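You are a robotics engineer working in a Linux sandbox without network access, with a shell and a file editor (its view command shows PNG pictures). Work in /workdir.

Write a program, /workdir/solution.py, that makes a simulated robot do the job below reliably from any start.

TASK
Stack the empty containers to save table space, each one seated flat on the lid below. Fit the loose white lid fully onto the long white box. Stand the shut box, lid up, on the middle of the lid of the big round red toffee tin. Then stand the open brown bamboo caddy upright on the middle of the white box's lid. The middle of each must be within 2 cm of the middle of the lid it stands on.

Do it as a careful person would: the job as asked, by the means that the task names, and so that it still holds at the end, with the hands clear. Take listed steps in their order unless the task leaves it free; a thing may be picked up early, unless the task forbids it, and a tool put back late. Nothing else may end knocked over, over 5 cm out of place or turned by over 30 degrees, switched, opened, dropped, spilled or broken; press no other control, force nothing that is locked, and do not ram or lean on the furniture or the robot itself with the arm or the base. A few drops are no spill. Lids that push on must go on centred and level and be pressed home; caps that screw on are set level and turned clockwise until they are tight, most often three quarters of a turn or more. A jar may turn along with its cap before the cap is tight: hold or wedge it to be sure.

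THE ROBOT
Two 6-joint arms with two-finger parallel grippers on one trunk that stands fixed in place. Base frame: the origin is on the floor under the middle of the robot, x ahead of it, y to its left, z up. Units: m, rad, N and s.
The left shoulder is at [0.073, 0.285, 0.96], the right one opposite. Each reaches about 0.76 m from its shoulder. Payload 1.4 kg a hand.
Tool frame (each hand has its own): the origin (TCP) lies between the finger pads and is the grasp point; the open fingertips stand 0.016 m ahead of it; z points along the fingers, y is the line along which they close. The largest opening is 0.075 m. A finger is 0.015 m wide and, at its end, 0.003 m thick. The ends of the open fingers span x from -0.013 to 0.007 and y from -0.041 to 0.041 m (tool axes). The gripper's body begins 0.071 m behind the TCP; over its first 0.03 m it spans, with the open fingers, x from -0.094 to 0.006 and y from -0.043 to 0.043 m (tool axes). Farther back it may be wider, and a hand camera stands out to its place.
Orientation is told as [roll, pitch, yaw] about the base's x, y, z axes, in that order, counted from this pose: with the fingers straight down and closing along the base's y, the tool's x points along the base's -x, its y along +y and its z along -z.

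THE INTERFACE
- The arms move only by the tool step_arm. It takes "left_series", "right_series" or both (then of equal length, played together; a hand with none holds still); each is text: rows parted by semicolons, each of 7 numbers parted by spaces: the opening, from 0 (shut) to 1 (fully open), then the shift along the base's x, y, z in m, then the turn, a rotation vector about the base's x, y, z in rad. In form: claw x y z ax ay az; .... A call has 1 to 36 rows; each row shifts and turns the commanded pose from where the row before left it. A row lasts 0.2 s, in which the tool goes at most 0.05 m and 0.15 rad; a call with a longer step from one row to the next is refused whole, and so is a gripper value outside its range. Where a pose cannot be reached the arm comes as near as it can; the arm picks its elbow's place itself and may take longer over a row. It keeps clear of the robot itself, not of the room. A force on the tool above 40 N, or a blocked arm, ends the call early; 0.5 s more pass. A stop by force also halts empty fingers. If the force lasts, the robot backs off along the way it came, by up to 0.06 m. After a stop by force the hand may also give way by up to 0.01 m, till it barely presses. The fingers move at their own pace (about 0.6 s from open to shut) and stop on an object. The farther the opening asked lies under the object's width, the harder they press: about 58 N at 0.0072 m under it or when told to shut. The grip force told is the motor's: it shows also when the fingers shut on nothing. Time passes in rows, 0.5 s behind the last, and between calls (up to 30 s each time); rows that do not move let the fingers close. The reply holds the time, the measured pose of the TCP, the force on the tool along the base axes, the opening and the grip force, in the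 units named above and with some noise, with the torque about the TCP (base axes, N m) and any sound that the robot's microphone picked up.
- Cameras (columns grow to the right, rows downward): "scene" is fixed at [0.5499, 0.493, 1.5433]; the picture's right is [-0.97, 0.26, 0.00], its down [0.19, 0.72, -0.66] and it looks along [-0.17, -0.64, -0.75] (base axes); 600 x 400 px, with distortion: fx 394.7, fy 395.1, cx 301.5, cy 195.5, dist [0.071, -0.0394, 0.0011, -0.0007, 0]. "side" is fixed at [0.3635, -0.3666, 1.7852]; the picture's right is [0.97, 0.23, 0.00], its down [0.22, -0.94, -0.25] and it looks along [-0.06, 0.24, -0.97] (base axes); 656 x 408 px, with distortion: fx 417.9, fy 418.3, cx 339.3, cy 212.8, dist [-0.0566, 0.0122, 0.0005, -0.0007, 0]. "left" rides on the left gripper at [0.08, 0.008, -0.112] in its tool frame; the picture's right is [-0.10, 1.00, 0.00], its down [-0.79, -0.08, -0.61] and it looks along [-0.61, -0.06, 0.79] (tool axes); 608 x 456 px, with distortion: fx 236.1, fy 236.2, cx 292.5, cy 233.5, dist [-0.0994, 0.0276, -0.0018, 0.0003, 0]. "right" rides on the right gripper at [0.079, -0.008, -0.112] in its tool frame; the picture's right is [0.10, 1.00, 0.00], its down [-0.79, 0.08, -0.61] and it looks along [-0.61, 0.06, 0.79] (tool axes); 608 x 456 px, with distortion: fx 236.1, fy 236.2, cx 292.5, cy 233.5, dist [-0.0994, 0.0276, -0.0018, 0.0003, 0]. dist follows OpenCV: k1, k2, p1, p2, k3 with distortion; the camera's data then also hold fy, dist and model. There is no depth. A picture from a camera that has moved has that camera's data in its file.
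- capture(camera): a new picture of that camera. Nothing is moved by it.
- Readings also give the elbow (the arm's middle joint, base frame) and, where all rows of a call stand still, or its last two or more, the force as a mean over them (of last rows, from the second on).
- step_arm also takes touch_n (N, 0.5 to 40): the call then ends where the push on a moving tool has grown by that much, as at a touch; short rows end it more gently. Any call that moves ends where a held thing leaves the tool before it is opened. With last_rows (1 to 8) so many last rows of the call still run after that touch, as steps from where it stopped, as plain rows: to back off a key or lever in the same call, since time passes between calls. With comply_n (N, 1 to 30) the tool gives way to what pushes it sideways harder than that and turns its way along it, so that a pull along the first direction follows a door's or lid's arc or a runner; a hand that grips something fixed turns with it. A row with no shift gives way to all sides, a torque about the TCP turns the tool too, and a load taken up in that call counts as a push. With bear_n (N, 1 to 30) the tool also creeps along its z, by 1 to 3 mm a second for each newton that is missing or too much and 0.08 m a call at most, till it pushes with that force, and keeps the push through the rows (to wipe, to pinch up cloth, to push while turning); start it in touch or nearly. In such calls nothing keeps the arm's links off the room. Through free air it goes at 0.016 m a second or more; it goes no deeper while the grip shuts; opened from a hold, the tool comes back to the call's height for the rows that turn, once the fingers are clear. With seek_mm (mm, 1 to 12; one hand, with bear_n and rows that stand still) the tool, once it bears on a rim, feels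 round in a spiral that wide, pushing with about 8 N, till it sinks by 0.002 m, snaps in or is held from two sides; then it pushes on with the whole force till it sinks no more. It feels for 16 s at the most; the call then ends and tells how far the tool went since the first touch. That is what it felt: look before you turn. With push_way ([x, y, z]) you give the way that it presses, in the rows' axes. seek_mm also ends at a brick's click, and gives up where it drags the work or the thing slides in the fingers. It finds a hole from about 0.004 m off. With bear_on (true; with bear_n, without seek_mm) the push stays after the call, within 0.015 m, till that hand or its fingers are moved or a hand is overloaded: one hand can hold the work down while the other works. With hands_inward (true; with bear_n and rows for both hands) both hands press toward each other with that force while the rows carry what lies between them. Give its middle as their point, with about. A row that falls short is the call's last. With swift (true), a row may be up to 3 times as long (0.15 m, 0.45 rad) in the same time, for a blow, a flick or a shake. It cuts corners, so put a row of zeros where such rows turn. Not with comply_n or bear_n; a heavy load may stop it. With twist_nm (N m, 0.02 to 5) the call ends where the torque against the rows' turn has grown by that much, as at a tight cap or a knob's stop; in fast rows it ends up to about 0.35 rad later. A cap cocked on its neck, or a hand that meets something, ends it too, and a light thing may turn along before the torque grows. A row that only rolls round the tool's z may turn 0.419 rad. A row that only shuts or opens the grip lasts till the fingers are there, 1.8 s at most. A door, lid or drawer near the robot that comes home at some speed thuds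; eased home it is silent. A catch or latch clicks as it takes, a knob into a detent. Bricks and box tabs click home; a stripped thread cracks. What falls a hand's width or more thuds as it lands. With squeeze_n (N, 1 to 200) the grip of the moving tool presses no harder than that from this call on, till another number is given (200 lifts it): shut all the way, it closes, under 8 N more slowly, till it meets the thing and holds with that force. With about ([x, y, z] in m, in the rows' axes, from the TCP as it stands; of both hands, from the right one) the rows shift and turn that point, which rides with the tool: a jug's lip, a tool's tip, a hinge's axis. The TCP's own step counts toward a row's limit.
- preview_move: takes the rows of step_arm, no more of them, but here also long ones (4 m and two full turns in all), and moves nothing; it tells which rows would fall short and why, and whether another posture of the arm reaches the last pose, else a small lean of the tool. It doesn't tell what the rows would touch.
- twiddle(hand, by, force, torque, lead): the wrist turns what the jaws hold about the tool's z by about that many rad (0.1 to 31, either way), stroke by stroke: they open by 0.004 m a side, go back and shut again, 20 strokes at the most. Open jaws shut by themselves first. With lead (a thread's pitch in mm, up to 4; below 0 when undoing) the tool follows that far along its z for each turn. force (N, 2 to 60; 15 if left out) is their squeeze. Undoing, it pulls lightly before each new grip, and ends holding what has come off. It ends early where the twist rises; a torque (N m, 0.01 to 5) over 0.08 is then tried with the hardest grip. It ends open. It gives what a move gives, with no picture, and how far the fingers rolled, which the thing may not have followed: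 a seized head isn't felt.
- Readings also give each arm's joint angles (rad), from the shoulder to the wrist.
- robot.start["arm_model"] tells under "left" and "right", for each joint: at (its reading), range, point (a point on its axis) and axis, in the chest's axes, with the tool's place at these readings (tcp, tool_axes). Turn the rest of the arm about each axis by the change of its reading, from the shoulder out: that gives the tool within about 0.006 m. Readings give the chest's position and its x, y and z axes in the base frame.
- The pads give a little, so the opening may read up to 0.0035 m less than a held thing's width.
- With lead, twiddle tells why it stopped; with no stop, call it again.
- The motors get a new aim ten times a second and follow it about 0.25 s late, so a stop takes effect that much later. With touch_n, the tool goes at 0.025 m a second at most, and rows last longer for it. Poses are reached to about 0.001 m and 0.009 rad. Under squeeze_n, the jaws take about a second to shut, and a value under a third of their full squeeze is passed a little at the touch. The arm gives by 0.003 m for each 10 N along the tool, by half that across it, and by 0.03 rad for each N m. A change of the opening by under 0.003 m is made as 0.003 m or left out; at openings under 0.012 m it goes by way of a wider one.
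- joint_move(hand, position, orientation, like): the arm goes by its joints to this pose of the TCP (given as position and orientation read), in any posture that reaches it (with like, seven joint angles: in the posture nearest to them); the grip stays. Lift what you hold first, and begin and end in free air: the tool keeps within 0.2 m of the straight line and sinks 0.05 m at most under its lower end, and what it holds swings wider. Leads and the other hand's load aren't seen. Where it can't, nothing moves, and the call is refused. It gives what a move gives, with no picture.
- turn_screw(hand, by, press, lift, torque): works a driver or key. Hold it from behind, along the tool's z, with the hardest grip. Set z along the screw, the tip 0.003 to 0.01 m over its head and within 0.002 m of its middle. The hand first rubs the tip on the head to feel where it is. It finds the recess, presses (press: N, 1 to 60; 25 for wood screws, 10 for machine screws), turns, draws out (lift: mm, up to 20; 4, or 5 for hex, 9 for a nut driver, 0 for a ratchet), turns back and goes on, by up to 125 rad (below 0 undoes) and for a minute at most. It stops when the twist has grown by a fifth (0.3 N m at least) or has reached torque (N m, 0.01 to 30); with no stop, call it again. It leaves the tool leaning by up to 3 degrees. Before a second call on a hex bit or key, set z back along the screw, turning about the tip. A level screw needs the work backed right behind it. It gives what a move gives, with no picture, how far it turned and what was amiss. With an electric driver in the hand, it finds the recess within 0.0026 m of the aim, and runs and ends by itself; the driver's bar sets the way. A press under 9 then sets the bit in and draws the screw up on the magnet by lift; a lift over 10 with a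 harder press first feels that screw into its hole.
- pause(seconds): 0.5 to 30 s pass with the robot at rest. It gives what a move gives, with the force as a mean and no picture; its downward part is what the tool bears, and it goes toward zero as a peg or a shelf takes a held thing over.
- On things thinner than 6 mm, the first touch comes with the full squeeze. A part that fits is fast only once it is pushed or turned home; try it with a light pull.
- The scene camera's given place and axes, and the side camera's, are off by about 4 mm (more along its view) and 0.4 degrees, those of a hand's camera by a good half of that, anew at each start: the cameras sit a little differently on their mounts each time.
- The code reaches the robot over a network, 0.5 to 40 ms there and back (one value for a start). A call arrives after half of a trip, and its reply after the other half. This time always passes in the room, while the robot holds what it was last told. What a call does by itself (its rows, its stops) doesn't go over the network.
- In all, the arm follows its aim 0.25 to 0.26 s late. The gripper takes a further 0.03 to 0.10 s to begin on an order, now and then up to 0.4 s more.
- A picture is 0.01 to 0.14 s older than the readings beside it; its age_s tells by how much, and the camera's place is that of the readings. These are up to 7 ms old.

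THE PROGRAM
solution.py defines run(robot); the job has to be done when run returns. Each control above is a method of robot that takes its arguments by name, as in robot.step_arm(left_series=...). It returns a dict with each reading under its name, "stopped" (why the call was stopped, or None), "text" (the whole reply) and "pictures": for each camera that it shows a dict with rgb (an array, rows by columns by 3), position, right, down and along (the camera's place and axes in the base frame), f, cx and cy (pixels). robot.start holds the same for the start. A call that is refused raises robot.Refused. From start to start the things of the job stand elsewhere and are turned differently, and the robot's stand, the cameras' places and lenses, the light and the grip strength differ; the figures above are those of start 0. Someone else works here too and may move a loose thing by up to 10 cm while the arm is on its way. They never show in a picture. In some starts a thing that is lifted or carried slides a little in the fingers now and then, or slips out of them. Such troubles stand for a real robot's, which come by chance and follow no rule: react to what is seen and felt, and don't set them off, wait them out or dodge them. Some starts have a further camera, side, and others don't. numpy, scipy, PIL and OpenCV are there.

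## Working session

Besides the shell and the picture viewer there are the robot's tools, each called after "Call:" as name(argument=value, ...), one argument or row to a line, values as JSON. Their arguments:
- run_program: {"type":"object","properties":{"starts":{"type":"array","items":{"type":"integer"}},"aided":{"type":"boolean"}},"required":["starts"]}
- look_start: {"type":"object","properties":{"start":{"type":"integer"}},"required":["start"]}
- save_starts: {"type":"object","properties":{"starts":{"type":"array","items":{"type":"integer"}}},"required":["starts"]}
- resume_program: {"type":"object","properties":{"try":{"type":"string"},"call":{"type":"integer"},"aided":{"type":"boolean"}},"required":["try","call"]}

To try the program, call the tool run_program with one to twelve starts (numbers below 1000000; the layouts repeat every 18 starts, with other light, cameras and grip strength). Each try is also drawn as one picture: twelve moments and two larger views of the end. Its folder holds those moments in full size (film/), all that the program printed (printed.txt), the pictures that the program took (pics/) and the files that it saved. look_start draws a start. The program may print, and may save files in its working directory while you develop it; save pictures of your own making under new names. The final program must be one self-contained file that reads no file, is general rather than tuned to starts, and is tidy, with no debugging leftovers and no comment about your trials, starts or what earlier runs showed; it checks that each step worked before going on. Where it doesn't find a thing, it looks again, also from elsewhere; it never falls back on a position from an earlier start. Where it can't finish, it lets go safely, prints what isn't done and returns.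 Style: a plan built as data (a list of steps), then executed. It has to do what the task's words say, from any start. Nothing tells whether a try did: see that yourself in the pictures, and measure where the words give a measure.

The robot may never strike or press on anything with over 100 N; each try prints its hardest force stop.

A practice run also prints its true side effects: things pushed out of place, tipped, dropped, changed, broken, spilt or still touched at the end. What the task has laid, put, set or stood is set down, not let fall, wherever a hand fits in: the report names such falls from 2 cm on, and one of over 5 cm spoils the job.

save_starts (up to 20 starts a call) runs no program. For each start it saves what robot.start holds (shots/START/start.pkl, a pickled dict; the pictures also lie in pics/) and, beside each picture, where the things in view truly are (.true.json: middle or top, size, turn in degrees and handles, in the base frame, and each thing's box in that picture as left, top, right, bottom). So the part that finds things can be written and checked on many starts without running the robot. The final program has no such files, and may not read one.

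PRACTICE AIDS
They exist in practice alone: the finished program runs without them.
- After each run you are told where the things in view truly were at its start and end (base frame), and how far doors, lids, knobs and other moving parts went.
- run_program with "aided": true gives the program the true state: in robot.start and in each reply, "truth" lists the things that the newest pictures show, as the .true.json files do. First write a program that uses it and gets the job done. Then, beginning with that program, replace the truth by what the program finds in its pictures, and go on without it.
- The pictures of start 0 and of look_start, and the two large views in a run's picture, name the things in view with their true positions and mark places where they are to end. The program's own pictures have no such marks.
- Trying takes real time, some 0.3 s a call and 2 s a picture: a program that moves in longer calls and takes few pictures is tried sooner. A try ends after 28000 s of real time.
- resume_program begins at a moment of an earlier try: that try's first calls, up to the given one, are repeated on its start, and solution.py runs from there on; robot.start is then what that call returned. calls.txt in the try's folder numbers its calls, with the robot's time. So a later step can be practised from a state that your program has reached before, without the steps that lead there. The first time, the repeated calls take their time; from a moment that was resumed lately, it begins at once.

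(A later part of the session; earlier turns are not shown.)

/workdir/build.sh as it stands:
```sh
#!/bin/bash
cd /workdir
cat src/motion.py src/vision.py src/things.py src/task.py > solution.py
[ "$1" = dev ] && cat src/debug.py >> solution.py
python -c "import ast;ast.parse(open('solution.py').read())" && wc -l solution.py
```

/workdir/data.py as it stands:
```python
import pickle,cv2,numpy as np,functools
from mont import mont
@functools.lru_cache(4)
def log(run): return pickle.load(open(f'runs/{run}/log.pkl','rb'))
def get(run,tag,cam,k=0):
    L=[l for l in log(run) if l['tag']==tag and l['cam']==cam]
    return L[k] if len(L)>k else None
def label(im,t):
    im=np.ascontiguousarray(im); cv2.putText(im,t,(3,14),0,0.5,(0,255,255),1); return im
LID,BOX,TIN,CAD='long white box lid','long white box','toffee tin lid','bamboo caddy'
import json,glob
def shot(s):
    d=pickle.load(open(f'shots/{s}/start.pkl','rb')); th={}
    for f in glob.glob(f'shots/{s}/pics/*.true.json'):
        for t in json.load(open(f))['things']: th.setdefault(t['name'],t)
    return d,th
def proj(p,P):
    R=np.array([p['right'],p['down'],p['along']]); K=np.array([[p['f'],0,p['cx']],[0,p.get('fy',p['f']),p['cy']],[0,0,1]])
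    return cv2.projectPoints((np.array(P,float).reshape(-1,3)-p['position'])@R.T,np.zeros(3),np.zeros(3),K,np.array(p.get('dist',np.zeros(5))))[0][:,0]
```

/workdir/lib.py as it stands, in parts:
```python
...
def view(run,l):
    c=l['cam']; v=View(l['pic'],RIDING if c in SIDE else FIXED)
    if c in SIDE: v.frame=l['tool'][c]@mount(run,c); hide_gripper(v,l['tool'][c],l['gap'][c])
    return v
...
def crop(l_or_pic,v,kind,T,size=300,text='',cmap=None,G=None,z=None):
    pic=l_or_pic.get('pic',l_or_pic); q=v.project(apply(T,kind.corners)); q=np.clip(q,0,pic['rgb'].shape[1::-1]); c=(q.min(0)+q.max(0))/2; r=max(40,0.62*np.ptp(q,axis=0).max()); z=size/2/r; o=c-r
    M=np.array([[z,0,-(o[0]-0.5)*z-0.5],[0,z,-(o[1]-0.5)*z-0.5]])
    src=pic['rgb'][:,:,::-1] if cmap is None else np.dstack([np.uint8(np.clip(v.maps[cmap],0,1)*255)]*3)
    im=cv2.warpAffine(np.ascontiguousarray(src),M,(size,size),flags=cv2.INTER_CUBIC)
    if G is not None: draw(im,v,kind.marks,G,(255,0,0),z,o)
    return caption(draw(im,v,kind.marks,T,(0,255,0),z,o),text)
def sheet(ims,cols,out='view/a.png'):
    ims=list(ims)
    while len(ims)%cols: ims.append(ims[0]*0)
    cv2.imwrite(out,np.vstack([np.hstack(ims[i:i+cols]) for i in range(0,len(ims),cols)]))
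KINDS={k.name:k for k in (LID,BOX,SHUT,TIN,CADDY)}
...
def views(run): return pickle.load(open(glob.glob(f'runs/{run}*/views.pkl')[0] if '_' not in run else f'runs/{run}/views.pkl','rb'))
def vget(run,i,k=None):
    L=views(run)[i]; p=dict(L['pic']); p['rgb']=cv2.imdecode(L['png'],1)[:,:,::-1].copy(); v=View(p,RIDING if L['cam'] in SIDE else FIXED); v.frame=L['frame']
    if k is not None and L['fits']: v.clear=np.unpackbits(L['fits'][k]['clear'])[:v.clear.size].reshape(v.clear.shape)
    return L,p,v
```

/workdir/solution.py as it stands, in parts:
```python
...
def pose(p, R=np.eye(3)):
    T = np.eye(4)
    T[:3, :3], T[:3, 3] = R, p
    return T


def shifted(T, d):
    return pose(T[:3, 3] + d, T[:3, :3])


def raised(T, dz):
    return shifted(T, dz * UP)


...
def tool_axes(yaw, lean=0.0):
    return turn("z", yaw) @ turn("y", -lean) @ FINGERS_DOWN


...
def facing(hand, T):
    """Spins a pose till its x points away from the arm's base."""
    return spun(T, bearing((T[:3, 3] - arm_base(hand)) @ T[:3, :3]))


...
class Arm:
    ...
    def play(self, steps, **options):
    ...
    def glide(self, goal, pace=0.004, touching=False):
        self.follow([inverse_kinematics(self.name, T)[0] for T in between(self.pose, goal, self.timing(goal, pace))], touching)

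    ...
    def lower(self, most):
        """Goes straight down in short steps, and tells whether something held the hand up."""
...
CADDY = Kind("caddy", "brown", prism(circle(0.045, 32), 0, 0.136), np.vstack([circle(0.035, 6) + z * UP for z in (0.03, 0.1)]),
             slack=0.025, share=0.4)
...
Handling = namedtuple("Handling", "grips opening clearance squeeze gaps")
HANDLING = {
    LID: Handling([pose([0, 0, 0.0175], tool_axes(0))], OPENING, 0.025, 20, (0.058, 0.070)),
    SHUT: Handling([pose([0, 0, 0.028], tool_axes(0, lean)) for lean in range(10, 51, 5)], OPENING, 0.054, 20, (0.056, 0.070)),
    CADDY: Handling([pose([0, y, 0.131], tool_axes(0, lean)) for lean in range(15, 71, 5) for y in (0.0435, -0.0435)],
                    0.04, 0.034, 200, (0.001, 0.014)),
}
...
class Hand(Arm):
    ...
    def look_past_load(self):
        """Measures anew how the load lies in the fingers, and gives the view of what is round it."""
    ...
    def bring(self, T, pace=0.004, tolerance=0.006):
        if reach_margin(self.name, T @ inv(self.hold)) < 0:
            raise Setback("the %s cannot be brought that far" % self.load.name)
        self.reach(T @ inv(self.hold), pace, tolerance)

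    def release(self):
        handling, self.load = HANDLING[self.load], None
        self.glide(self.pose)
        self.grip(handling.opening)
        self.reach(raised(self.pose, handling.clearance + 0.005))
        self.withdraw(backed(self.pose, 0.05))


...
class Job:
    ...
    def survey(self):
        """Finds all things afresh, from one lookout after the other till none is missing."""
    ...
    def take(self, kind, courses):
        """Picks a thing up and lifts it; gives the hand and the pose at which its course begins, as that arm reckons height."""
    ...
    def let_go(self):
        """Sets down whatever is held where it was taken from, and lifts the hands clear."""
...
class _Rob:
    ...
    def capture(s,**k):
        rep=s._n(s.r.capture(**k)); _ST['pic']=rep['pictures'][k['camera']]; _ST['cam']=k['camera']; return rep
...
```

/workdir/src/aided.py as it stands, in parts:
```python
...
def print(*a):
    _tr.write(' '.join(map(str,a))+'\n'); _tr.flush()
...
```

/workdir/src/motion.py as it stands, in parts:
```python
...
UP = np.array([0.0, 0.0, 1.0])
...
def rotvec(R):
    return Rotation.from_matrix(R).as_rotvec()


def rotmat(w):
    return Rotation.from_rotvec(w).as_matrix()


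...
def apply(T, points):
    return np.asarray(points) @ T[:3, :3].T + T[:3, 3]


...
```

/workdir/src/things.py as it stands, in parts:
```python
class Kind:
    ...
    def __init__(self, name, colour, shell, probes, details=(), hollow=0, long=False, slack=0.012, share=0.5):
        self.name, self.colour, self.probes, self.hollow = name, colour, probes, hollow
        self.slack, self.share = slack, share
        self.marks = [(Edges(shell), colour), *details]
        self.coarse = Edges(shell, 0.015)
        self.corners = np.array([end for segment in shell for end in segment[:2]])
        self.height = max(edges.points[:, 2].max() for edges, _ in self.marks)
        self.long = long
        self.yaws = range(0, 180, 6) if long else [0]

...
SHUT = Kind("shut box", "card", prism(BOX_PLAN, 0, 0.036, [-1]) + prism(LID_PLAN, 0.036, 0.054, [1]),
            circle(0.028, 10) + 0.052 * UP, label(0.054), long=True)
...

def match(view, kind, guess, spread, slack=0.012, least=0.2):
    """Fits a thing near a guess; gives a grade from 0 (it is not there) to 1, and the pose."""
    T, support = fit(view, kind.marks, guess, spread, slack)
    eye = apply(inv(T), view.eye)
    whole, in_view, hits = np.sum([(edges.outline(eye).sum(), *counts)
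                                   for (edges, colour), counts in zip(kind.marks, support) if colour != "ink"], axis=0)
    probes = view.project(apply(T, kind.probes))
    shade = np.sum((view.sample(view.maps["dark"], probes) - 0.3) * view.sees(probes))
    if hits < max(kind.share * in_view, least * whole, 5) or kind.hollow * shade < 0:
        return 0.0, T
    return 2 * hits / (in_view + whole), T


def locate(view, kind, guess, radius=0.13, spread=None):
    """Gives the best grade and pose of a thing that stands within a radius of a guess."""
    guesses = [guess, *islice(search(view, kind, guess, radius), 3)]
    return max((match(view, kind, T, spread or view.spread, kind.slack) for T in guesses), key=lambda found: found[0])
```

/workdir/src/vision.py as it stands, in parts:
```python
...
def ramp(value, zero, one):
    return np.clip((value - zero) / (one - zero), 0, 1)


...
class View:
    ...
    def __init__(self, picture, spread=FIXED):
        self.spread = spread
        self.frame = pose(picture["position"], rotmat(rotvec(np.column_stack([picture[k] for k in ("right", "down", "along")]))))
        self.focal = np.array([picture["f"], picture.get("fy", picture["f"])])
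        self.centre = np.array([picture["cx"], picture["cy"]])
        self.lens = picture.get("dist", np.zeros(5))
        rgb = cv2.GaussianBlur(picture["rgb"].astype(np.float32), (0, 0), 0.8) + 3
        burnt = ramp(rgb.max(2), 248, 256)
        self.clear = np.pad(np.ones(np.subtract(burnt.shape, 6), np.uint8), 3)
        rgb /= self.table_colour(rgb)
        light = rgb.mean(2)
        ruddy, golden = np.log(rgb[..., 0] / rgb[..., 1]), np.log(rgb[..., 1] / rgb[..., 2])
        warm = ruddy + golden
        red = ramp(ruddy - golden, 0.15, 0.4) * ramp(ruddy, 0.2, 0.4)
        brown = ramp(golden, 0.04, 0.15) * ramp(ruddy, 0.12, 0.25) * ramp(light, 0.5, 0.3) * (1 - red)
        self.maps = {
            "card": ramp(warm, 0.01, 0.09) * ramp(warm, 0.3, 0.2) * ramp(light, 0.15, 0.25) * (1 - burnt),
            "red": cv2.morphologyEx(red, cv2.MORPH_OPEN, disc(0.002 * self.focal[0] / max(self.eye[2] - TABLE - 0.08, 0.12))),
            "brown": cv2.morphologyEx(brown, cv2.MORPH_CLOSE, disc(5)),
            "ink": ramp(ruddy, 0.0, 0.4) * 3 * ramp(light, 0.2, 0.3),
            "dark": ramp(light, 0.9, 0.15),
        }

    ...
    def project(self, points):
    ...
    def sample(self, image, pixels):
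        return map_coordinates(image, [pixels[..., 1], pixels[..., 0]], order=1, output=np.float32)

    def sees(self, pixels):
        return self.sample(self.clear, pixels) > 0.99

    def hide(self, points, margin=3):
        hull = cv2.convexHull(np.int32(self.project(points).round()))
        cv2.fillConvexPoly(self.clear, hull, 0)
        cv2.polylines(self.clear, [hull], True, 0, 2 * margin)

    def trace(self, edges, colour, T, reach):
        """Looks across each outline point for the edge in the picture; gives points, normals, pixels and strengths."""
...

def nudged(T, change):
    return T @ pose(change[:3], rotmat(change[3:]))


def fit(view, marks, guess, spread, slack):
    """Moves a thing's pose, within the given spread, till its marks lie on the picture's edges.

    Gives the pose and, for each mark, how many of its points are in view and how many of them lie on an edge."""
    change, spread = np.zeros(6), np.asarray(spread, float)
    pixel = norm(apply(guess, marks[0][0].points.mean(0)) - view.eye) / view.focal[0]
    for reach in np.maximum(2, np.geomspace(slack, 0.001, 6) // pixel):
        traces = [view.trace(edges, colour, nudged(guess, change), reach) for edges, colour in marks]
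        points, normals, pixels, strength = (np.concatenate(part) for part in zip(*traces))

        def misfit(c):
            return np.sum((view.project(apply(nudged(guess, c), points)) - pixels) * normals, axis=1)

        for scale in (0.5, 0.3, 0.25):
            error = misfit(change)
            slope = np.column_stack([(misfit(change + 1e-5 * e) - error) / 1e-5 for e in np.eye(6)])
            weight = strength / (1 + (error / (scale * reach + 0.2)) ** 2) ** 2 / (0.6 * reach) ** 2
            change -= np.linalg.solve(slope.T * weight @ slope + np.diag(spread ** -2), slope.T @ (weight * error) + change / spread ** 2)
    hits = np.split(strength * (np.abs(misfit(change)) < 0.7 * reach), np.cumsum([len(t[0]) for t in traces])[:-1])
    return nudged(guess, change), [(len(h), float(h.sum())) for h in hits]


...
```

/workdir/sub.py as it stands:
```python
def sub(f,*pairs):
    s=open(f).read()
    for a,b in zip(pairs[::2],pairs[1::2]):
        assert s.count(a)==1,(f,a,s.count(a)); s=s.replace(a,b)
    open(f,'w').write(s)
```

```bash
cd /workdir && python - <<'E'
from lib import *
ims=[]
for run,i in (('019_start4',20),('019_start4',21),('019_start4',22),('019_start1',19),('019_start1',20),('019_start1',21)):
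    L=views(run)[i]; k=[j for j,f in enumerate(L['fits']) if f['kind']=='shut box'][0]
    L,p,v=vget(run,i,k); f=L['fits'][k]
    ims.append([crop(p,v,SHUT,f['T'],250,f"{run[-1]}#{i} {f['grade']:.2f}",m) for m in (None,'card','ink')])
sheet([r[j] for j in range(3) for r in ims],6)
E
```

```text
(no output)
```

View /workdir/view/a.png

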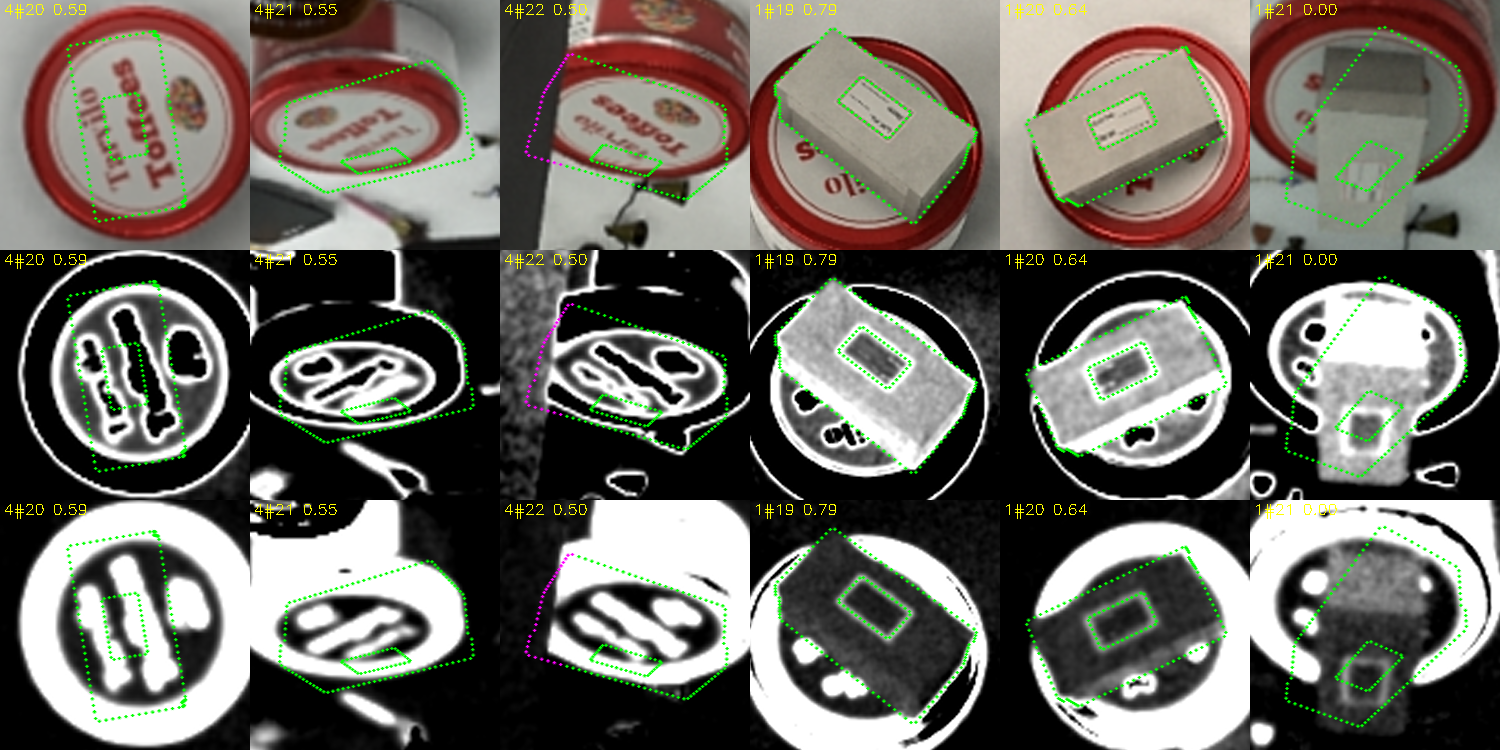

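```bash
cd /workdir && sed -n 119,185p runs/019_start1/trace.txt | cut -c1-165
```

```text
102.9 PLAN caddy left lean 55 y0.043 [509.1 250.1 746.2] y-4.6 t0.0 -> [553.5   1.  920.3] y-31.2 t0.0 margins 0.57 [0.47, 0.65]
106.2     mv r c82 [ 297.7 -300.4 1020.8] err [-2.3 -0.4  0.8] f [3.6 1.3 1.2] 
107.5   grip left 0.04 gap 0.04
110.4     mv l c84 [421.8 300.5 976.7] err [-0.9 -0.1  2.4] f [ 3.6 -0.3  1. ] 
110.4   #22 left locate caddy g0.84 [522.1 242.3 760.1] y-5.1 t2.3 d [13.  -7.8 13.9] TRUE [512. 248. 818.] y90 t0
112.4     mv l c86 [489.6 293.1 939.2] err [-2.   0.3 -3.9] f [-4.9 -0.3  0.9] 
112.4   #23 left locate caddy g0.79 [518.8 241.8 758.5] y-4.2 t3.1 d [-3.3 -0.5 -1.6] TRUE [512. 248. 818.] y90 t0
114.7     mv l c88 [517.  290.3 921.5] err [ 1.7 -0.2 -0.5] f [-4.9  0.7  0.4] 
114.7   #24 left locate caddy g0.71 [517.  241.6 758. ] y-5.3 t3.2 d [-1.8 -0.2 -0.5] TRUE [512. 248. 818.] y90 t0
115.5     mv l c90 [516.5 290.  922.3] err [ 3.2 -0.7  1. ] f [ 4.4  0.8 -1.4] 
115.5   #25 left locate caddy g0.71 [517.3 241.7 758.1] y-5.0 t3.2 d [0.3 0.2 0.2] TRUE [512. 248. 818.] y90 t0
116.3     mv l c92 [515.2 291.6 924.5] err [1.8 1.  2.9] f [ 6.   0.3 -2.6] 
116.3   #26 left locate caddy g0.71 [517.1 242.3 758.4] y-5.3 t3.1 d [-0.3  0.5  0.3] TRUE [512. 248. 818.] y90 t0
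117.2     mv l c94 [512.8 290.9 920.4] err [-0.7 -0.1 -1.5] f [-6.1  0.3  0.4] 
117.2   #27 left locate caddy g0.72 [516.9 242.4 757.6] y-5.1 t3.0 d [-0.1  0.1 -0.8] TRUE [512. 248. 818.] y90 t0
119.4     mv l c96 [513.2 291.2 892.3] err [-0.6  0.1  0.2] f [-1.1  0.   2.1] 
120.4     mv l c97 [513.7 290.4 888. ] err [-0.1 -0.7  0.9] f [-3.5  0.6  2.6] 
121.8   grip left 0 gap 0.0065
123.5     mv l c99 [511.3 291.3 902.8] err [-2.4  0.5 -5.3] f [-0.6  0.  -3.9] 
123.5   #28 left match caddy g0.60 [508.2 241.  774. ] y-4.5 t3.3 d [-4.4 -2.3  1.7] TRUE [508. 247. 834.] y90 t3
123.5   hold caddy [108.3 -46.5  72.4] [ 1.5 56.3 -0.6] gap 0.0065
127.3     mv l c101 [ 510.8  291.6 1056.8] err [-0.5  0.3  0.1] f [-0.4 -0.3 -4. ] 
132.2     mv l c102 [ 575.2   38.8 1057.2] err [-0.3  0.9 -2.1] f [-6.2  3.  -2.2] 
132.2   #29 left match caddy g0.34 [552.    0.  921.6] y-31.3 t2.2 d [-0.3 -2.8 -4.1] TRUE [562.   3. 982.] y66 t5
132.2   hold caddy [110.9 -49.1  75.7] [ 2.7 57.6 -1.5] gap 0.0053
134.6     mv r c104 [ 358.7 -116.2 1086. ] err [-2.9  0.2 -4. ] f [-2.2 -2.6 -2.3] 
134.6   #30 scene locate tin g0.49 [548.    0.6 751.6] y-0.1 t0.1 d [-1.5  2.7 -2.1] TRUE [550.   0. 820.] y-90 t0
134.6   #31 side locate tin g0.34 [552.7   4.6 753.6] y-0.0 t0.0 d [ 3.2  6.6 -0.1] TRUE [550.   0. 820.] y-90 t0
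134.6   #32 right locate tin g0.82 [570.4  13.9 747. ] y-0.8 t2.9 d [20.9 16.  -6.8] TRUE [550.   0. 820.] y-90 t0
134.6   #30 scene locate caddy g0.85 [563.6  -1.2 918.9] y25.7 t0.3 d [11.8 -4.6  0.8] TRUE [562.   2. 981.] y66 t5
134.6   #31 side locate caddy g0.00 [557.1   9.4 920.1] y29.4 t0.1 d [ 0.1  1.9 -0.1] TRUE [562.   2. 981.] y66 t5
134.6   #32 right locate caddy g0.70 [573.2  15.5 918.7] y29.4 t3.0 d [ 7.1 -2.4  5.2] TRUE [562.   2. 981.] y66 t5
134.6   TRI caddy [15.1  0.1 89.3] y25.7 t0.2 TRUE [ 6.  4. 35.] [ 12.   2. 161.]
136.5     mv l c108 [ 558.9   40.5 1053. ] err [-0.3 -0.6 -3.3] f [ 5.8 -2.8  1.3] 
137.2     mv l c109 [ 560.    41.8 1055.8] err [ 0.8  0.7 -0.5] f [ 8.5 -4.3  2. ] 
137.2   #33 left match caddy g0.41 [541.9   4.9 917.3] y-31.9 t3.2 d [-0.3  0.2 -1.6] TRUE [548.   5. 978.] y65 t7
137.2   hold caddy [112.4 -49.2  76.2] [ 2.7 60.7 -1.2] gap 0.0053
137.2   #34 scene locate tin g0.51 [547.2   0.8 749.3] y-0.4 t0.2 d [-0.8  0.2 -2.4] TRUE [550.   0. 820.] y-90 t0
137.2   #35 side locate tin g0.00 [553.3   3.5 751.6] y-0.1 t0.0 d [ 5.3  2.9 -0. ] TRUE [550.   0. 820.] y-90 t0
137.2   #36 right locate tin g0.80 [570.7  14.2 746.7] y-0.9 t2.9 d [22.6 13.6 -5. ] TRUE [550.   0. 820.] y-90 t0
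137.2   #34 scene locate caddy g0.65 [553.8   1.6 915.1] y33.3 t0.2 d [ 2.9 -2.  -0.7] TRUE [548.   5. 978.] y65 t7
137.2   #36 right locate caddy g0.53 [558.5  17.1 915.6] y29.5 t3.0 d [-7.9 -0.7  2.4] TRUE [548.   5. 978.] y65 t7
137.2   TRI caddy [ 3.9  3.7 84.9] y33.3 t0.1 TRUE [ 6.  4. 35.] [ -2.   5. 158.]
139.6     mv l c114 [ 553.9   45.6 1034.9] err [-0.5 -0.8  4.3] f [ 8.2 -3.9  1.9] 
140.5     mv l c115 [ 554.2   45.9 1033.9] err [-0.2 -0.5  3.3] f [-1.5  0.7  0.8] 
141.2     mv l c116 [ 554.2   46.1 1033.7] err [-0.2 -0.3  3.1] f [-4.4  2.1 -1.8] 
142.0     mv l c117 [ 554.3   46.1 1033.4] err [-0.1 -0.3  2.8] f [-1.  -1.1  3.2] 
142.9     mv l c118 [ 555.    46.9 1033.2] err [0.7 0.8 2.8] f [ 0.1 -1.2  2.9] T
144.0     mv l c119 [ 556.4   45.6 1033. ] err [ 2.1 -0.5  5.6] f [-1.6 -1.3  2.6] T
144.0   lower True z 1033.0
144.7     mv l c120 [ 556.1   44.5 1033.2] err [-0.3 -1.1  0.2] f [ 0.4 -0.8  2.5] 
146.0   grip left 0.04 gap 0.0404
148.6     mv l c122 [ 557.9   44.7 1071.9] err [ 1.5  0.1 -0.5] f [-3.   1.9 -2.2] 
150.3     mv l c123 [ 520.9   67.2 1097.4] err [1.6 0.5 2.6] f [ 3.2 -2.7  1.4] 
153.6     mv l c124 [ 298.1  302.3 1016.8] err [-1.9  2.3 -3.2] f [ 4.  -1.3  3.5] 
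153.6   #37 scene locate tin g0.61 [546.3   0.8 746.7] y-2.5 t0.2 d [-0.8 -0.  -2.5] TRUE [550.   0. 820.] y-90 t0
153.6   #38 side locate tin g0.54 [553.9   2.1 748.3] y-3.5 t0.1 d [ 6.7  1.2 -1. ] TRUE [550.   0. 820.] y-90 t0
153.6   #39 right locate tin g0.78 [571.1  14.4 746.4] y-0.9 t3.0 d [23.9 13.5 -2.9] TRUE [550.   0. 820.] y-90 t0
153.6   #37 scene locate caddy g0.99 [557.6   1.3 878.6] y28.7 t0.3 d [ 7.6 -2.5  0.3] TRUE [562.   2. 951.] y74 t0
153.6   #38 side locate caddy g0.99 [564.8   1.5 876.7] y30.2 t0.1 d [ 6.7 -3.4 -3.1] TRUE [562.   2. 951.] y74 t0
153.6   #39 right locate caddy g0.99 [575.4  15.9 886.6] y31.3 t2.9 d [ 7.1 -1.9  8.6] TRUE [562.   2. 951.] y74 t0
153.6   TRI caddy [11.7  0.8 56.8] y28.7 t0.3 TRUE [ 9.  1. 35.] [ 12.   2. 131.]
153.6 INSPECT {'shut box': '[ 4.   2.9 -1.5] y29.4 t0.1', 'caddy': '[11.7  0.8 56.8] y28.7 t0.3'} TRUE [ 9.  1. 35.] [ 12.   2. 131.]
156.4     mv r c128 [ 299.2 -299.5 1024. ] err [-0.8  0.5  4. ] f [3.3 1.6 2.7] 
156.4 END cpu 10 calls 128
```

View /workdir/shots/4/pics/000_side.png

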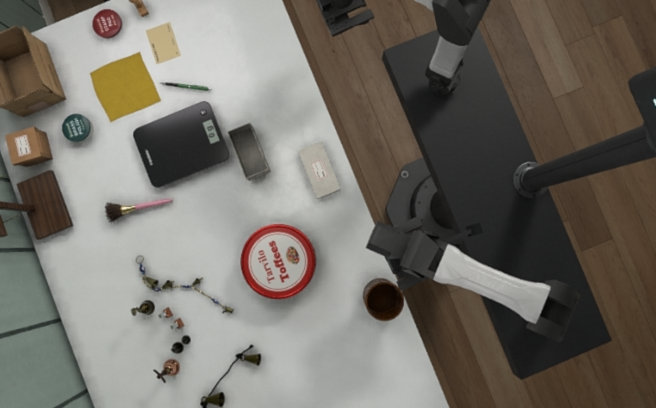

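```bash
cd /workdir && python vv.py 019_start1 3 400 27 28 29 33 36 019_start4/7 && grep -n "#7 \|#6 \|#8 " runs/019_start4/trace.txt | cut -c1-150
```

```text
27: 17.2   #6 right locate lid g1.00 [ 418.1 -229.8  750.4] y87.3 t0.8 d [-0.7 -1.6  0. ] TRUE [ 420. -230.  759.] y-90 t0
32: 23.0   #7 right match lid g0.78 [ 415.6 -230.5  765.4] y87.5 t0.8 d [-1.7 -0.9 -1.9] TRUE [ 418. -231.  776.] y-90 t1
36: 27.9   #8 right match lid g0.84 [ 470.2 -349.3  847.2] y90.4 t1.4 d [ 0.4 -0.2 -0.1] TRUE [ 472. -345.  857.] y-87 t2
38: 27.9   #8 right locate box g0.76 [ 570.9 -349.6  751.5] y-93.1 t0.9 d [ 6.4 -1.2  2. ] TRUE [ 570. -340.  776.] y-90 t0
```

View /workdir/view/a.png

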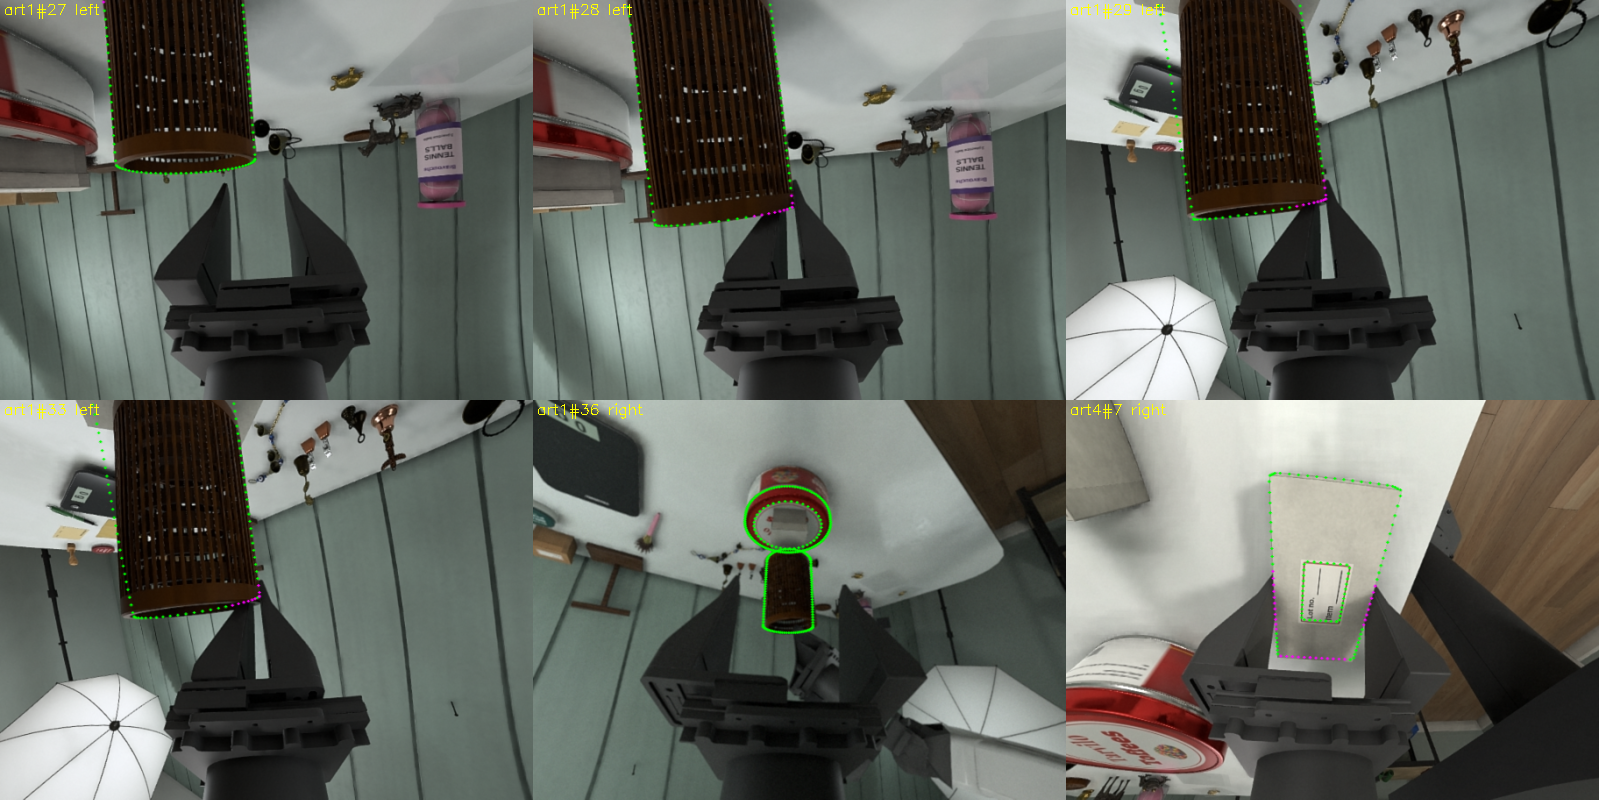

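```bash
cd /workdir && cat > exp_cad.py <<'E'

def _run(robot):
    job=Job(robot); job.survey()
    def state(tag,hand):
        robot.capture(camera='scene'); t=_ST['truth']['bamboo caddy']
        print('  %s gap %.4f tilt %s z %.4f rel'%(tag,hand.gap,t['tilt'],t['centre'][2]),np.round((np.array(t['centre'])-hand.pose[:3,3])@hand.pose[:3,:3]*1e3,1))
    for lean,z,fw,sq in ((55,0.131,0,200),(55,0.123,0.005,200),(55,0.115,0.010,200),(55,0.131,0,25),(55,0.123,0.005,25),(40,0.123,0.002,200)):
        HANDLING[CADDY]=Handling([pose([fw,y,z],tool_axes(0,lean)) for y in (0.0435,)],0.04,0.165-z,sq,(0.001,0.02))
        print(lean,z,fw,sq)
        try:
            P=job.places[CADDY]
            hand,hover=job.take(CADDY,[[raised(facing('left',pose(P[:3,3])),0.17)]])
            state('up',hand); T=hand.pose
            hand.glide(shifted(T,[0.05,-0.2,0]),0.012); state('out',hand)
            hand.play([np.zeros(6)]*30); state('wait',hand)
            hand.glide(T,0.012); state('back',hand)
            hand.look_past_load()
            hand.bring(raised(hand.taken_from,0.015),0.008); hand.lower(0.04); hand.release(); job.places[CADDY]=hand.taken_from
        except Setback as e:
            print(e); job.let_go(); job.survey()
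E
./build.sh dev && cat exp_cad.py >> solution.py
```

```text
982 solution.py
```

Call:
run_program(
  starts=[1,8],
  aided=true,
)

```text
start 1: the program ran to its end; ended at 324 s after 228 calls; force stops 0; side effects: none; picture: runs/020_start1/film.png
truly, at the start (base frame, m): long white box middle [0.503, -0.249, 0.776], turned -90.0 degrees; toffee tin lid middle [0.55, 0.0, 0.82], turned -90.0 degrees; bamboo caddy middle [0.512, 0.248, 0.818], turned 90.0 degrees; long white box lid middle [0.37, -0.18, 0.759], turned -90.0 degrees; toffee tin middle [0.55, 0.0, 0.788], turned -90.0 degrees; postal scale tare button middle [0.594, -0.435, 0.769], slid to -0.0 (shut 0.0, open 0.002); postal scale middle [0.68, -0.38, 0.759], turned -90.0 degrees
truly, at the end (base frame, m): long white box middle [0.503, -0.249, 0.776], turned -90.0 degrees; toffee tin lid middle [0.55, 0.0, 0.82], turned -90.0 degrees; bamboo caddy middle [0.557, 0.266, 0.818], turned 126.0 degrees; long white box lid middle [0.37, -0.18, 0.759], turned -90.0 degrees; brass turtle middle [0.683, 0.411, 0.757], turned -50.0 degrees; tiny string bell middle [0.713, 0.204, 0.761], turned to 0.1 degrees (shut 0.0, open 360.0); large poly bag middle [0.663, 0.544, 0.752]; toffee tin middle [0.55, 0.0, 0.788], turned -90.0 degrees; small string bell middle [0.84, 0.265, 0.764], turned to -3.0 degrees (shut 0.0, open 360.0); tiny chain bell middle [0.725, 0.067, 0.756], turned to 0.0 degrees (shut 0.0, open 360.0); iron frog figurine middle [0.798, 0.54, 0.767], turned -120.0 degrees; postal scale tare button middle [0.594, -0.435, 0.769], slid to -0.0 (shut 0.0, open 0.002); ribbed bell middle [0.855, 0.097, 0.766], turned -42.0 degrees; mini cow bell clip jaw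 middle [0.854, 0.051, 0.793], turned to -0.0 degrees (shut 0.0, open 32.0); ball can lid middle [0.829, 0.635, 0.957], turned -55.0 degrees; tennis ball middle [0.83, 0.633, 0.918], turned -90.0 degrees
truly, parts that move: postal scale tare button slides from 0 (shut) to 2 (open) mm: -0 at the start, -0 to -0 on the way, -0 at the end; tiny string bell turns from 0 (shut) to 360 (open) degrees: 0.1 at the start, 0.1 to 0.1 on the way, 0.1 at the end; tiny chain bell turns from 0 (shut) to 360 (open) degrees: 0 at the start, 0 to 0 on the way, 0 at the end; small string bell turns from 0 (shut) to 360 (open) degrees: -3 at the start, -3 to -3 on the way, -3 at the end; mini cow bell clip jaw turns from 0 (shut) to 32 (open) degrees: -0 at the start, -0 to -0 on the way, -0 at the end; small chain bell turns from 0 (shut) to 360 (open) degrees: -0.2 at the start, -0.2 to -0.2 on the way, -0.2 at the end; mini cow bell clip jaw turns from 0 (shut) to 32 (open) degrees: -0 at the start, -0 to -0 on the way, -0 at the end; mini cow bell clip jaw turns from 0 (shut) to 32 (open) degrees: -0 at the start, -0 to -0 on the way, -0 at the end
55 0.131 0 200
  up gap 0.0065 tilt 3 z 0.9850 rel [ 57.3 -42.4  38.8]
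  out gap 0.0065 tilt 3 z 0.9860 rel [ 56.9 -38.5  40.6]
  wait gap 0.0065 tilt 3 z 0.9860 rel [ 57.  -38.5  40.7]
  back gap 0.0065 tilt 3 z 0.9870 rel [ 56.4 -44.8  39.3]
55 0.123 0.005 200
  up gap 0.0073 tilt 7 z 0.9970 rel [ 52.3 -39.7  36.5]
  out gap 0.0073 tilt 7 z 0.9950 rel [ 52.4 -35.9  37.3]
  wait gap 0.0073 tilt 7 z 0.9950 rel [ 52.6 -36.   37.5]
  back gap 0.0067 tilt 11 z 0.9980 rel [ 48.3 -43.2  40.6]
55 0.115 0.01 200
  up gap 0.0087 tilt 11 z 0.9930 rel [ 45.9 -40.5  33. ]
  out gap 0.0087 tilt 12 z 0.9940 rel [ 46.4 -35.4  32.9]
  wait gap 0.0087 tilt 12 z 0.9940 rel [ 46.4 -35.4  32.9]
  back gap 0.0081 tilt 14 z 0.9940 rel [ 44.4 -41.6  36.1]
55 0.131 0 25
  up gap 0.0072 tilt 1 z 1.0000 rel [ 59.8 -40.7  38.1]
  out gap 0.0072 tilt 2 z 0.9970 rel [ 60.6 -36.   38.9]
  wait gap 0.0072 tilt 2 z 0.9970 rel [ 60.6 -36.   38.9]
  back gap 0.0065 tilt 6 z 1.0000 rel [ 56.6 -42.7  45.8]
55 0.123 0.005 25
  up gap 0.0099 tilt 0 z 0.9960 rel [ 56.  -38.4  29.3]
  out gap 0.0099 tilt 2 z 0.9920 rel [ 57.1 -35.2  29.8]
  wait gap 0.0099 tilt 2 z 0.9920 rel [ 57.2 -35.3  29.9]
  back gap 0.0099 tilt 1 z 0.9980 rel [ 56.5 -40.4  29.2]
40 0.123 0.002 200
  up gap 0.0067 tilt 1 z 0.9980 rel [ 42.6 -40.1  42.4]
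  out gap 0.0067 tilt 1 z 0.9940 rel [ 48.9 -34.6  43.2]
  wait gap 0.0067 tilt 1 z 0.9940 rel [ 49.  -34.6  43.3]
  back gap 0.0067 tilt 0 z 0.9950 rel [ 42.8 -42.8  43.3]

start 8: the program ran to its end; ended at 328 s after 236 calls; force stops 0; side effects: none; picture: runs/020_start8/film.png
truly, at the start (base frame, m): long white box middle [0.472, -0.326, 0.776], turned -90.0 degrees; toffee tin lid middle [0.55, 0.0, 0.82], turned -90.0 degrees; bamboo caddy middle [0.369, 0.261, 0.818], turned -134.0 degrees; long white box lid middle [0.37, -0.18, 0.759], turned -90.0 degrees; toffee tin middle [0.55, 0.0, 0.788], turned -90.0 degrees; postal scale tare button middle [0.594, -0.435, 0.769], slid to -0.0 (shut 0.0, open 0.002)
truly, at the end (base frame, m): long white box middle [0.472, -0.326, 0.776], turned -90.0 degrees; toffee tin lid middle [0.55, 0.0, 0.82], turned -90.0 degrees; bamboo caddy middle [0.419, 0.206, 0.818], turned -104.0 degrees; long white box lid middle [0.37, -0.18, 0.759], turned -90.0 degrees; toffee tin middle [0.55, 0.0, 0.788], turned -90.0 degrees; tiny string bell middle [0.713, 0.204, 0.761], turned to 0.1 degrees (shut 0.0, open 360.0); brass turtle middle [0.683, 0.411, 0.757], turned -50.0 degrees; postal scale tare button middle [0.594, -0.435, 0.769], slid to -0.0 (shut 0.0, open 0.002); tiny chain bell middle [0.725, 0.067, 0.756], turned to 0.0 degrees (shut 0.0, open 360.0); large poly bag middle [0.663, 0.544, 0.752]
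truly, parts that move: postal scale tare button slides from 0 (shut) to 2 (open) mm: -0 at the start, -0 to -0 on the way, -0 at the end; tiny string bell turns from 0 (shut) to 360 (open) degrees: 0.1 at the start, 0.1 to 0.1 on the way, 0.1 at the end; tiny chain bell turns from 0 (shut) to 360 (open) degrees: 0 at the start, 0 to 0 on the way, 0 at the end; tiny string bell clapper turns from -26 (shut) to 26 (open) degrees: 0.1 at the start, 0.1 to 0.1 on the way, 0.1 at the end; small string bell clapper turns from -28 (shut) to 28 (open) degrees: -5.7 at the start, -5.7 to -5.7 on the way, -5.7 at the end; small chain bell clapper turns from -26 (shut) to 26 (open) degrees: 0 at the start, 0 to 0 on the way, 0 at the end; small chain bell turns from 0 (shut) to 360 (open) degrees: -0.2 at the start, -0.2 to -0.2 on the way, -0.2 at the end; small string bell turns from 0 (shut) to 360 (open) degrees: -3 at the start, -3 to -3 on the way, -3 at the end
55 0.131 0 200
  up gap 0.0070 tilt 2 z 0.9860 rel [ 52.1 -40.4  30.2]
  out gap 0.0070 tilt 3 z 0.9870 rel [ 42.  -43.4  32.6]
  wait gap 0.0070 tilt 3 z 0.9870 rel [ 42.  -43.4  32.6]
  back gap 0.0070 tilt 2 z 0.9870 rel [ 51.3 -40.5  30.4]
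55 0.123 0.005 200
  up gap 0.0097 tilt 1 z 0.9870 rel [ 52.3 -38.5  22.4]
  out gap 0.0097 tilt 2 z 0.9900 rel [ 42.4 -39.6  26.3]
  wait gap 0.0097 tilt 2 z 0.9900 rel [ 42.2 -39.6  26.4]
  back gap 0.0097 tilt 1 z 0.9880 rel [ 52.  -38.9  23.2]
55 0.115 0.01 200
  up gap 0.0057 tilt 25 z 0.9970 rel [ 27.9 -44.3  38.1]
  out gap 0.0057 tilt 26 z 1.0000 rel [ 18.  -44.9  41.1]
  wait gap 0.0057 tilt 26 z 1.0000 rel [ 18.1 -44.9  41.2]
  back gap 0.0057 tilt 25 z 0.9960 rel [ 27.7 -45.3  38.8]
55 0.131 0 25
  up gap 0.0065 tilt 2 z 0.9870 rel [ 50.2 -40.8  33.5]
  out gap 0.0065 tilt 3 z 0.9860 rel [ 43.5 -44.6  35.1]
  wait gap 0.0065 tilt 3 z 0.9860 rel [ 43.9 -44.3  35.4]
  back gap 0.0065 tilt 1 z 0.9900 rel [ 50.1 -41.3  33.4]
55 0.123 0.005 25
  up gap 0.0084 tilt 0 z 0.9840 rel [ 47.  -38.9  26.6]
  out gap 0.0084 tilt 1 z 0.9820 rel [ 41.  -41.6  29.2]
  wait gap 0.0084 tilt 1 z 0.9820 rel [ 41.  -41.6  29.3]
  back gap 0.0084 tilt 0 z 0.9860 rel [ 46.5 -39.1  27.1]
40 0.123 0.002 200
  up gap 0.0061 tilt 2 z 0.9820 rel [ 32.3 -40.4  36.5]
  out gap 0.0061 tilt 3 z 0.9820 rel [ 29.9 -47.6  36.8]
  wait gap 0.0061 tilt 3 z 0.9820 rel [ 29.1 -47.2  37.2]
  back gap 0.0061 tilt 2 z 0.9840 rel [ 31.2 -42.5  36.4]
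```

```bash
cd /workdir && python - <<'E'
from sub import sub
sub('src/vision.py',
'''def nudged(T, change):
    return T @ pose(change[:3], rotmat(change[3:]))


def fit(view, marks, guess, spread, slack):
    """Moves a thing's pose, within the given spread, till its marks lie on the picture's edges.

    Gives the pose and, for each mark, how many of its points are in view and how many of them lie on an edge."""
    change, spread = np.zeros(6), np.asarray(spread, float)
''','''def fit(view, marks, guess, spread, slack, pivot=(0, 0, 0)):
    """Shifts a thing's pose and turns it about a pivot, within the given spread, till its marks lie on the picture's edges.

    Gives the pose and, for each mark, how many of its points are in view and how many of them lie on an edge."""
    def nudged(c):
        return guess @ pose(c[:3] + pivot, rotmat(c[3:])) @ inv(pose(pivot))

    def misfit(c):
        return np.sum((view.project(apply(nudged(c), points)) - pixels) * normals, axis=1)

    change, spread = np.zeros(6), np.asarray(spread, float)
''',
'view.trace(edges, colour, nudged(guess, change), reach)','view.trace(edges, colour, nudged(change), reach)',
'''zip(*traces))

        def misfit(c):
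            return np.sum((view.project(apply(nudged(guess, c), points)) - pixels) * normals, axis=1)

''','''zip(*traces))
''',
'return nudged(guess, change), [','return nudged(change), [')
sub('src/things.py',
'''        self.long = long
''','''        middle = self.height / 2 * UP
        self.core = np.vstack([middle + s * (self.coarse.points - middle) for s in (0.35, 0.7)])
        self.long = long
''',
'def match(view, kind, guess, spread, slack=0.012, least=0.2):','def match(view, kind, guess, spread, least=0.2, pivot=(0, 0, 0)):',
'fit(view, kind.marks, guess, spread, slack)','fit(view, kind.marks, guess, spread, kind.slack, pivot)',
'''    probes = view.project(apply(T, kind.probes))
    shade = np.sum((view.sample(view.maps["dark"], probes) - 0.3) * view.sees(probes))
    if hits < max(kind.share * in_view, least * whole, 5) or kind.hollow * shade < 0:
''','''    shade = view.mean("dark", apply(T, kind.probes)) - 0.3
    stained = kind.colour == "card" and view.mean("print", apply(T, kind.core)) > 0.1
    if hits < max(kind.share * in_view, least * whole, 5) or kind.hollow * shade < 0 or stained:
''',
'spread or view.spread, kind.slack)','spread or view.spread)')
sub('src/vision.py',
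'''            "dark": ramp(light, 0.9, 0.15),
''','''            "print": ramp(ruddy, 0.2, 0.3) * ramp(light, 0.12, 0.2),
            "dark": ramp(light, 0.9, 0.15),
''',
'''    def hide(self, points, margin=3):''','''    def mean(self, colour, points):
        """How much of a colour there is at those of the points that are in view."""
        pixels = self.project(points)
        seen = self.sees(pixels)
        return np.mean(self.sample(self.maps[colour], pixels[seen])) if seen.any() else np.nan

    def hide(self, points, margin=3):''')
E
cat > s7.py <<'E'
from lib import *
import sys
for run in sys.argv[1:]:
  out=[]
  for i,L in enumerate(views(run)):
    for k,f in enumerate(L['fits']):
        K=KINDS[f['kind']]
        if K.colour=='card' and f['grade']:
            L,p,v=vget(run,i,k); m=v.mean('print',apply(f['T'],K.core))
            if m>0.01: out.append('#%d %s g%.2f %.2f'%(i,K.name,f['grade'],m))
  print(run,out)
E
python s7.py 019_start4 019_start1 019_start3 017_start5 017_start1
python - <<'E'
from lib import *
ims=[]
for i in (28,29,33):
    L,p,v=vget('019_start1',i,0); f=L['fits'][0]
    g,T=match(v,CADDY,f['guess'],[0.005,0.002,0.005,0.05,0.15,0.05],pivot=[0,0.0435,0.131])
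    print(g,(inv(f['guess'])@T)[:3,3]*1e3,np.degrees(rotvec((inv(f['guess'])@T)[:3,:3])))
    ims.append(crop(p,v,CADDY,T,400))
sheet(ims,3)
E
```

```text
019_start4 ['#2 lid g0.74 0.06', '#20 shut box g0.59 0.35', '#21 shut box g0.55 0.27', '#22 shut box g0.50 0.30', '#36 shut box g0.57 0.35', '#38 shut box g0.48 0.33', '#41 shut box g0.57 0.36', '#42 shut box g0.51 0.28', '#43 shut box g0.47 0.32']
019_start1 ['#2 lid g0.75 0.22']
019_start3 ['#2 lid g0.71 0.21']
017_start5 ['#2 lid g0.67 0.28', '#39 box g0.50 0.20', '#39 box g0.50 0.20', '#39 box g0.50 0.20', '#68 shut box g0.50 0.14']
017_start1 ['#2 lid g0.71 0.23', '#23 shut box g0.52 0.19']
0.6500166969737787 [-2.  -4.3  2.8] [-2.6 -0.  -0.7]
0.7564532591564821 [20.3 -3.2 -1.5] [-1.8 -8.8 -0.3]
0.7128712871287128 [19.1 -0.8  2.9] [ -0.3 -10.   -0.9]
```

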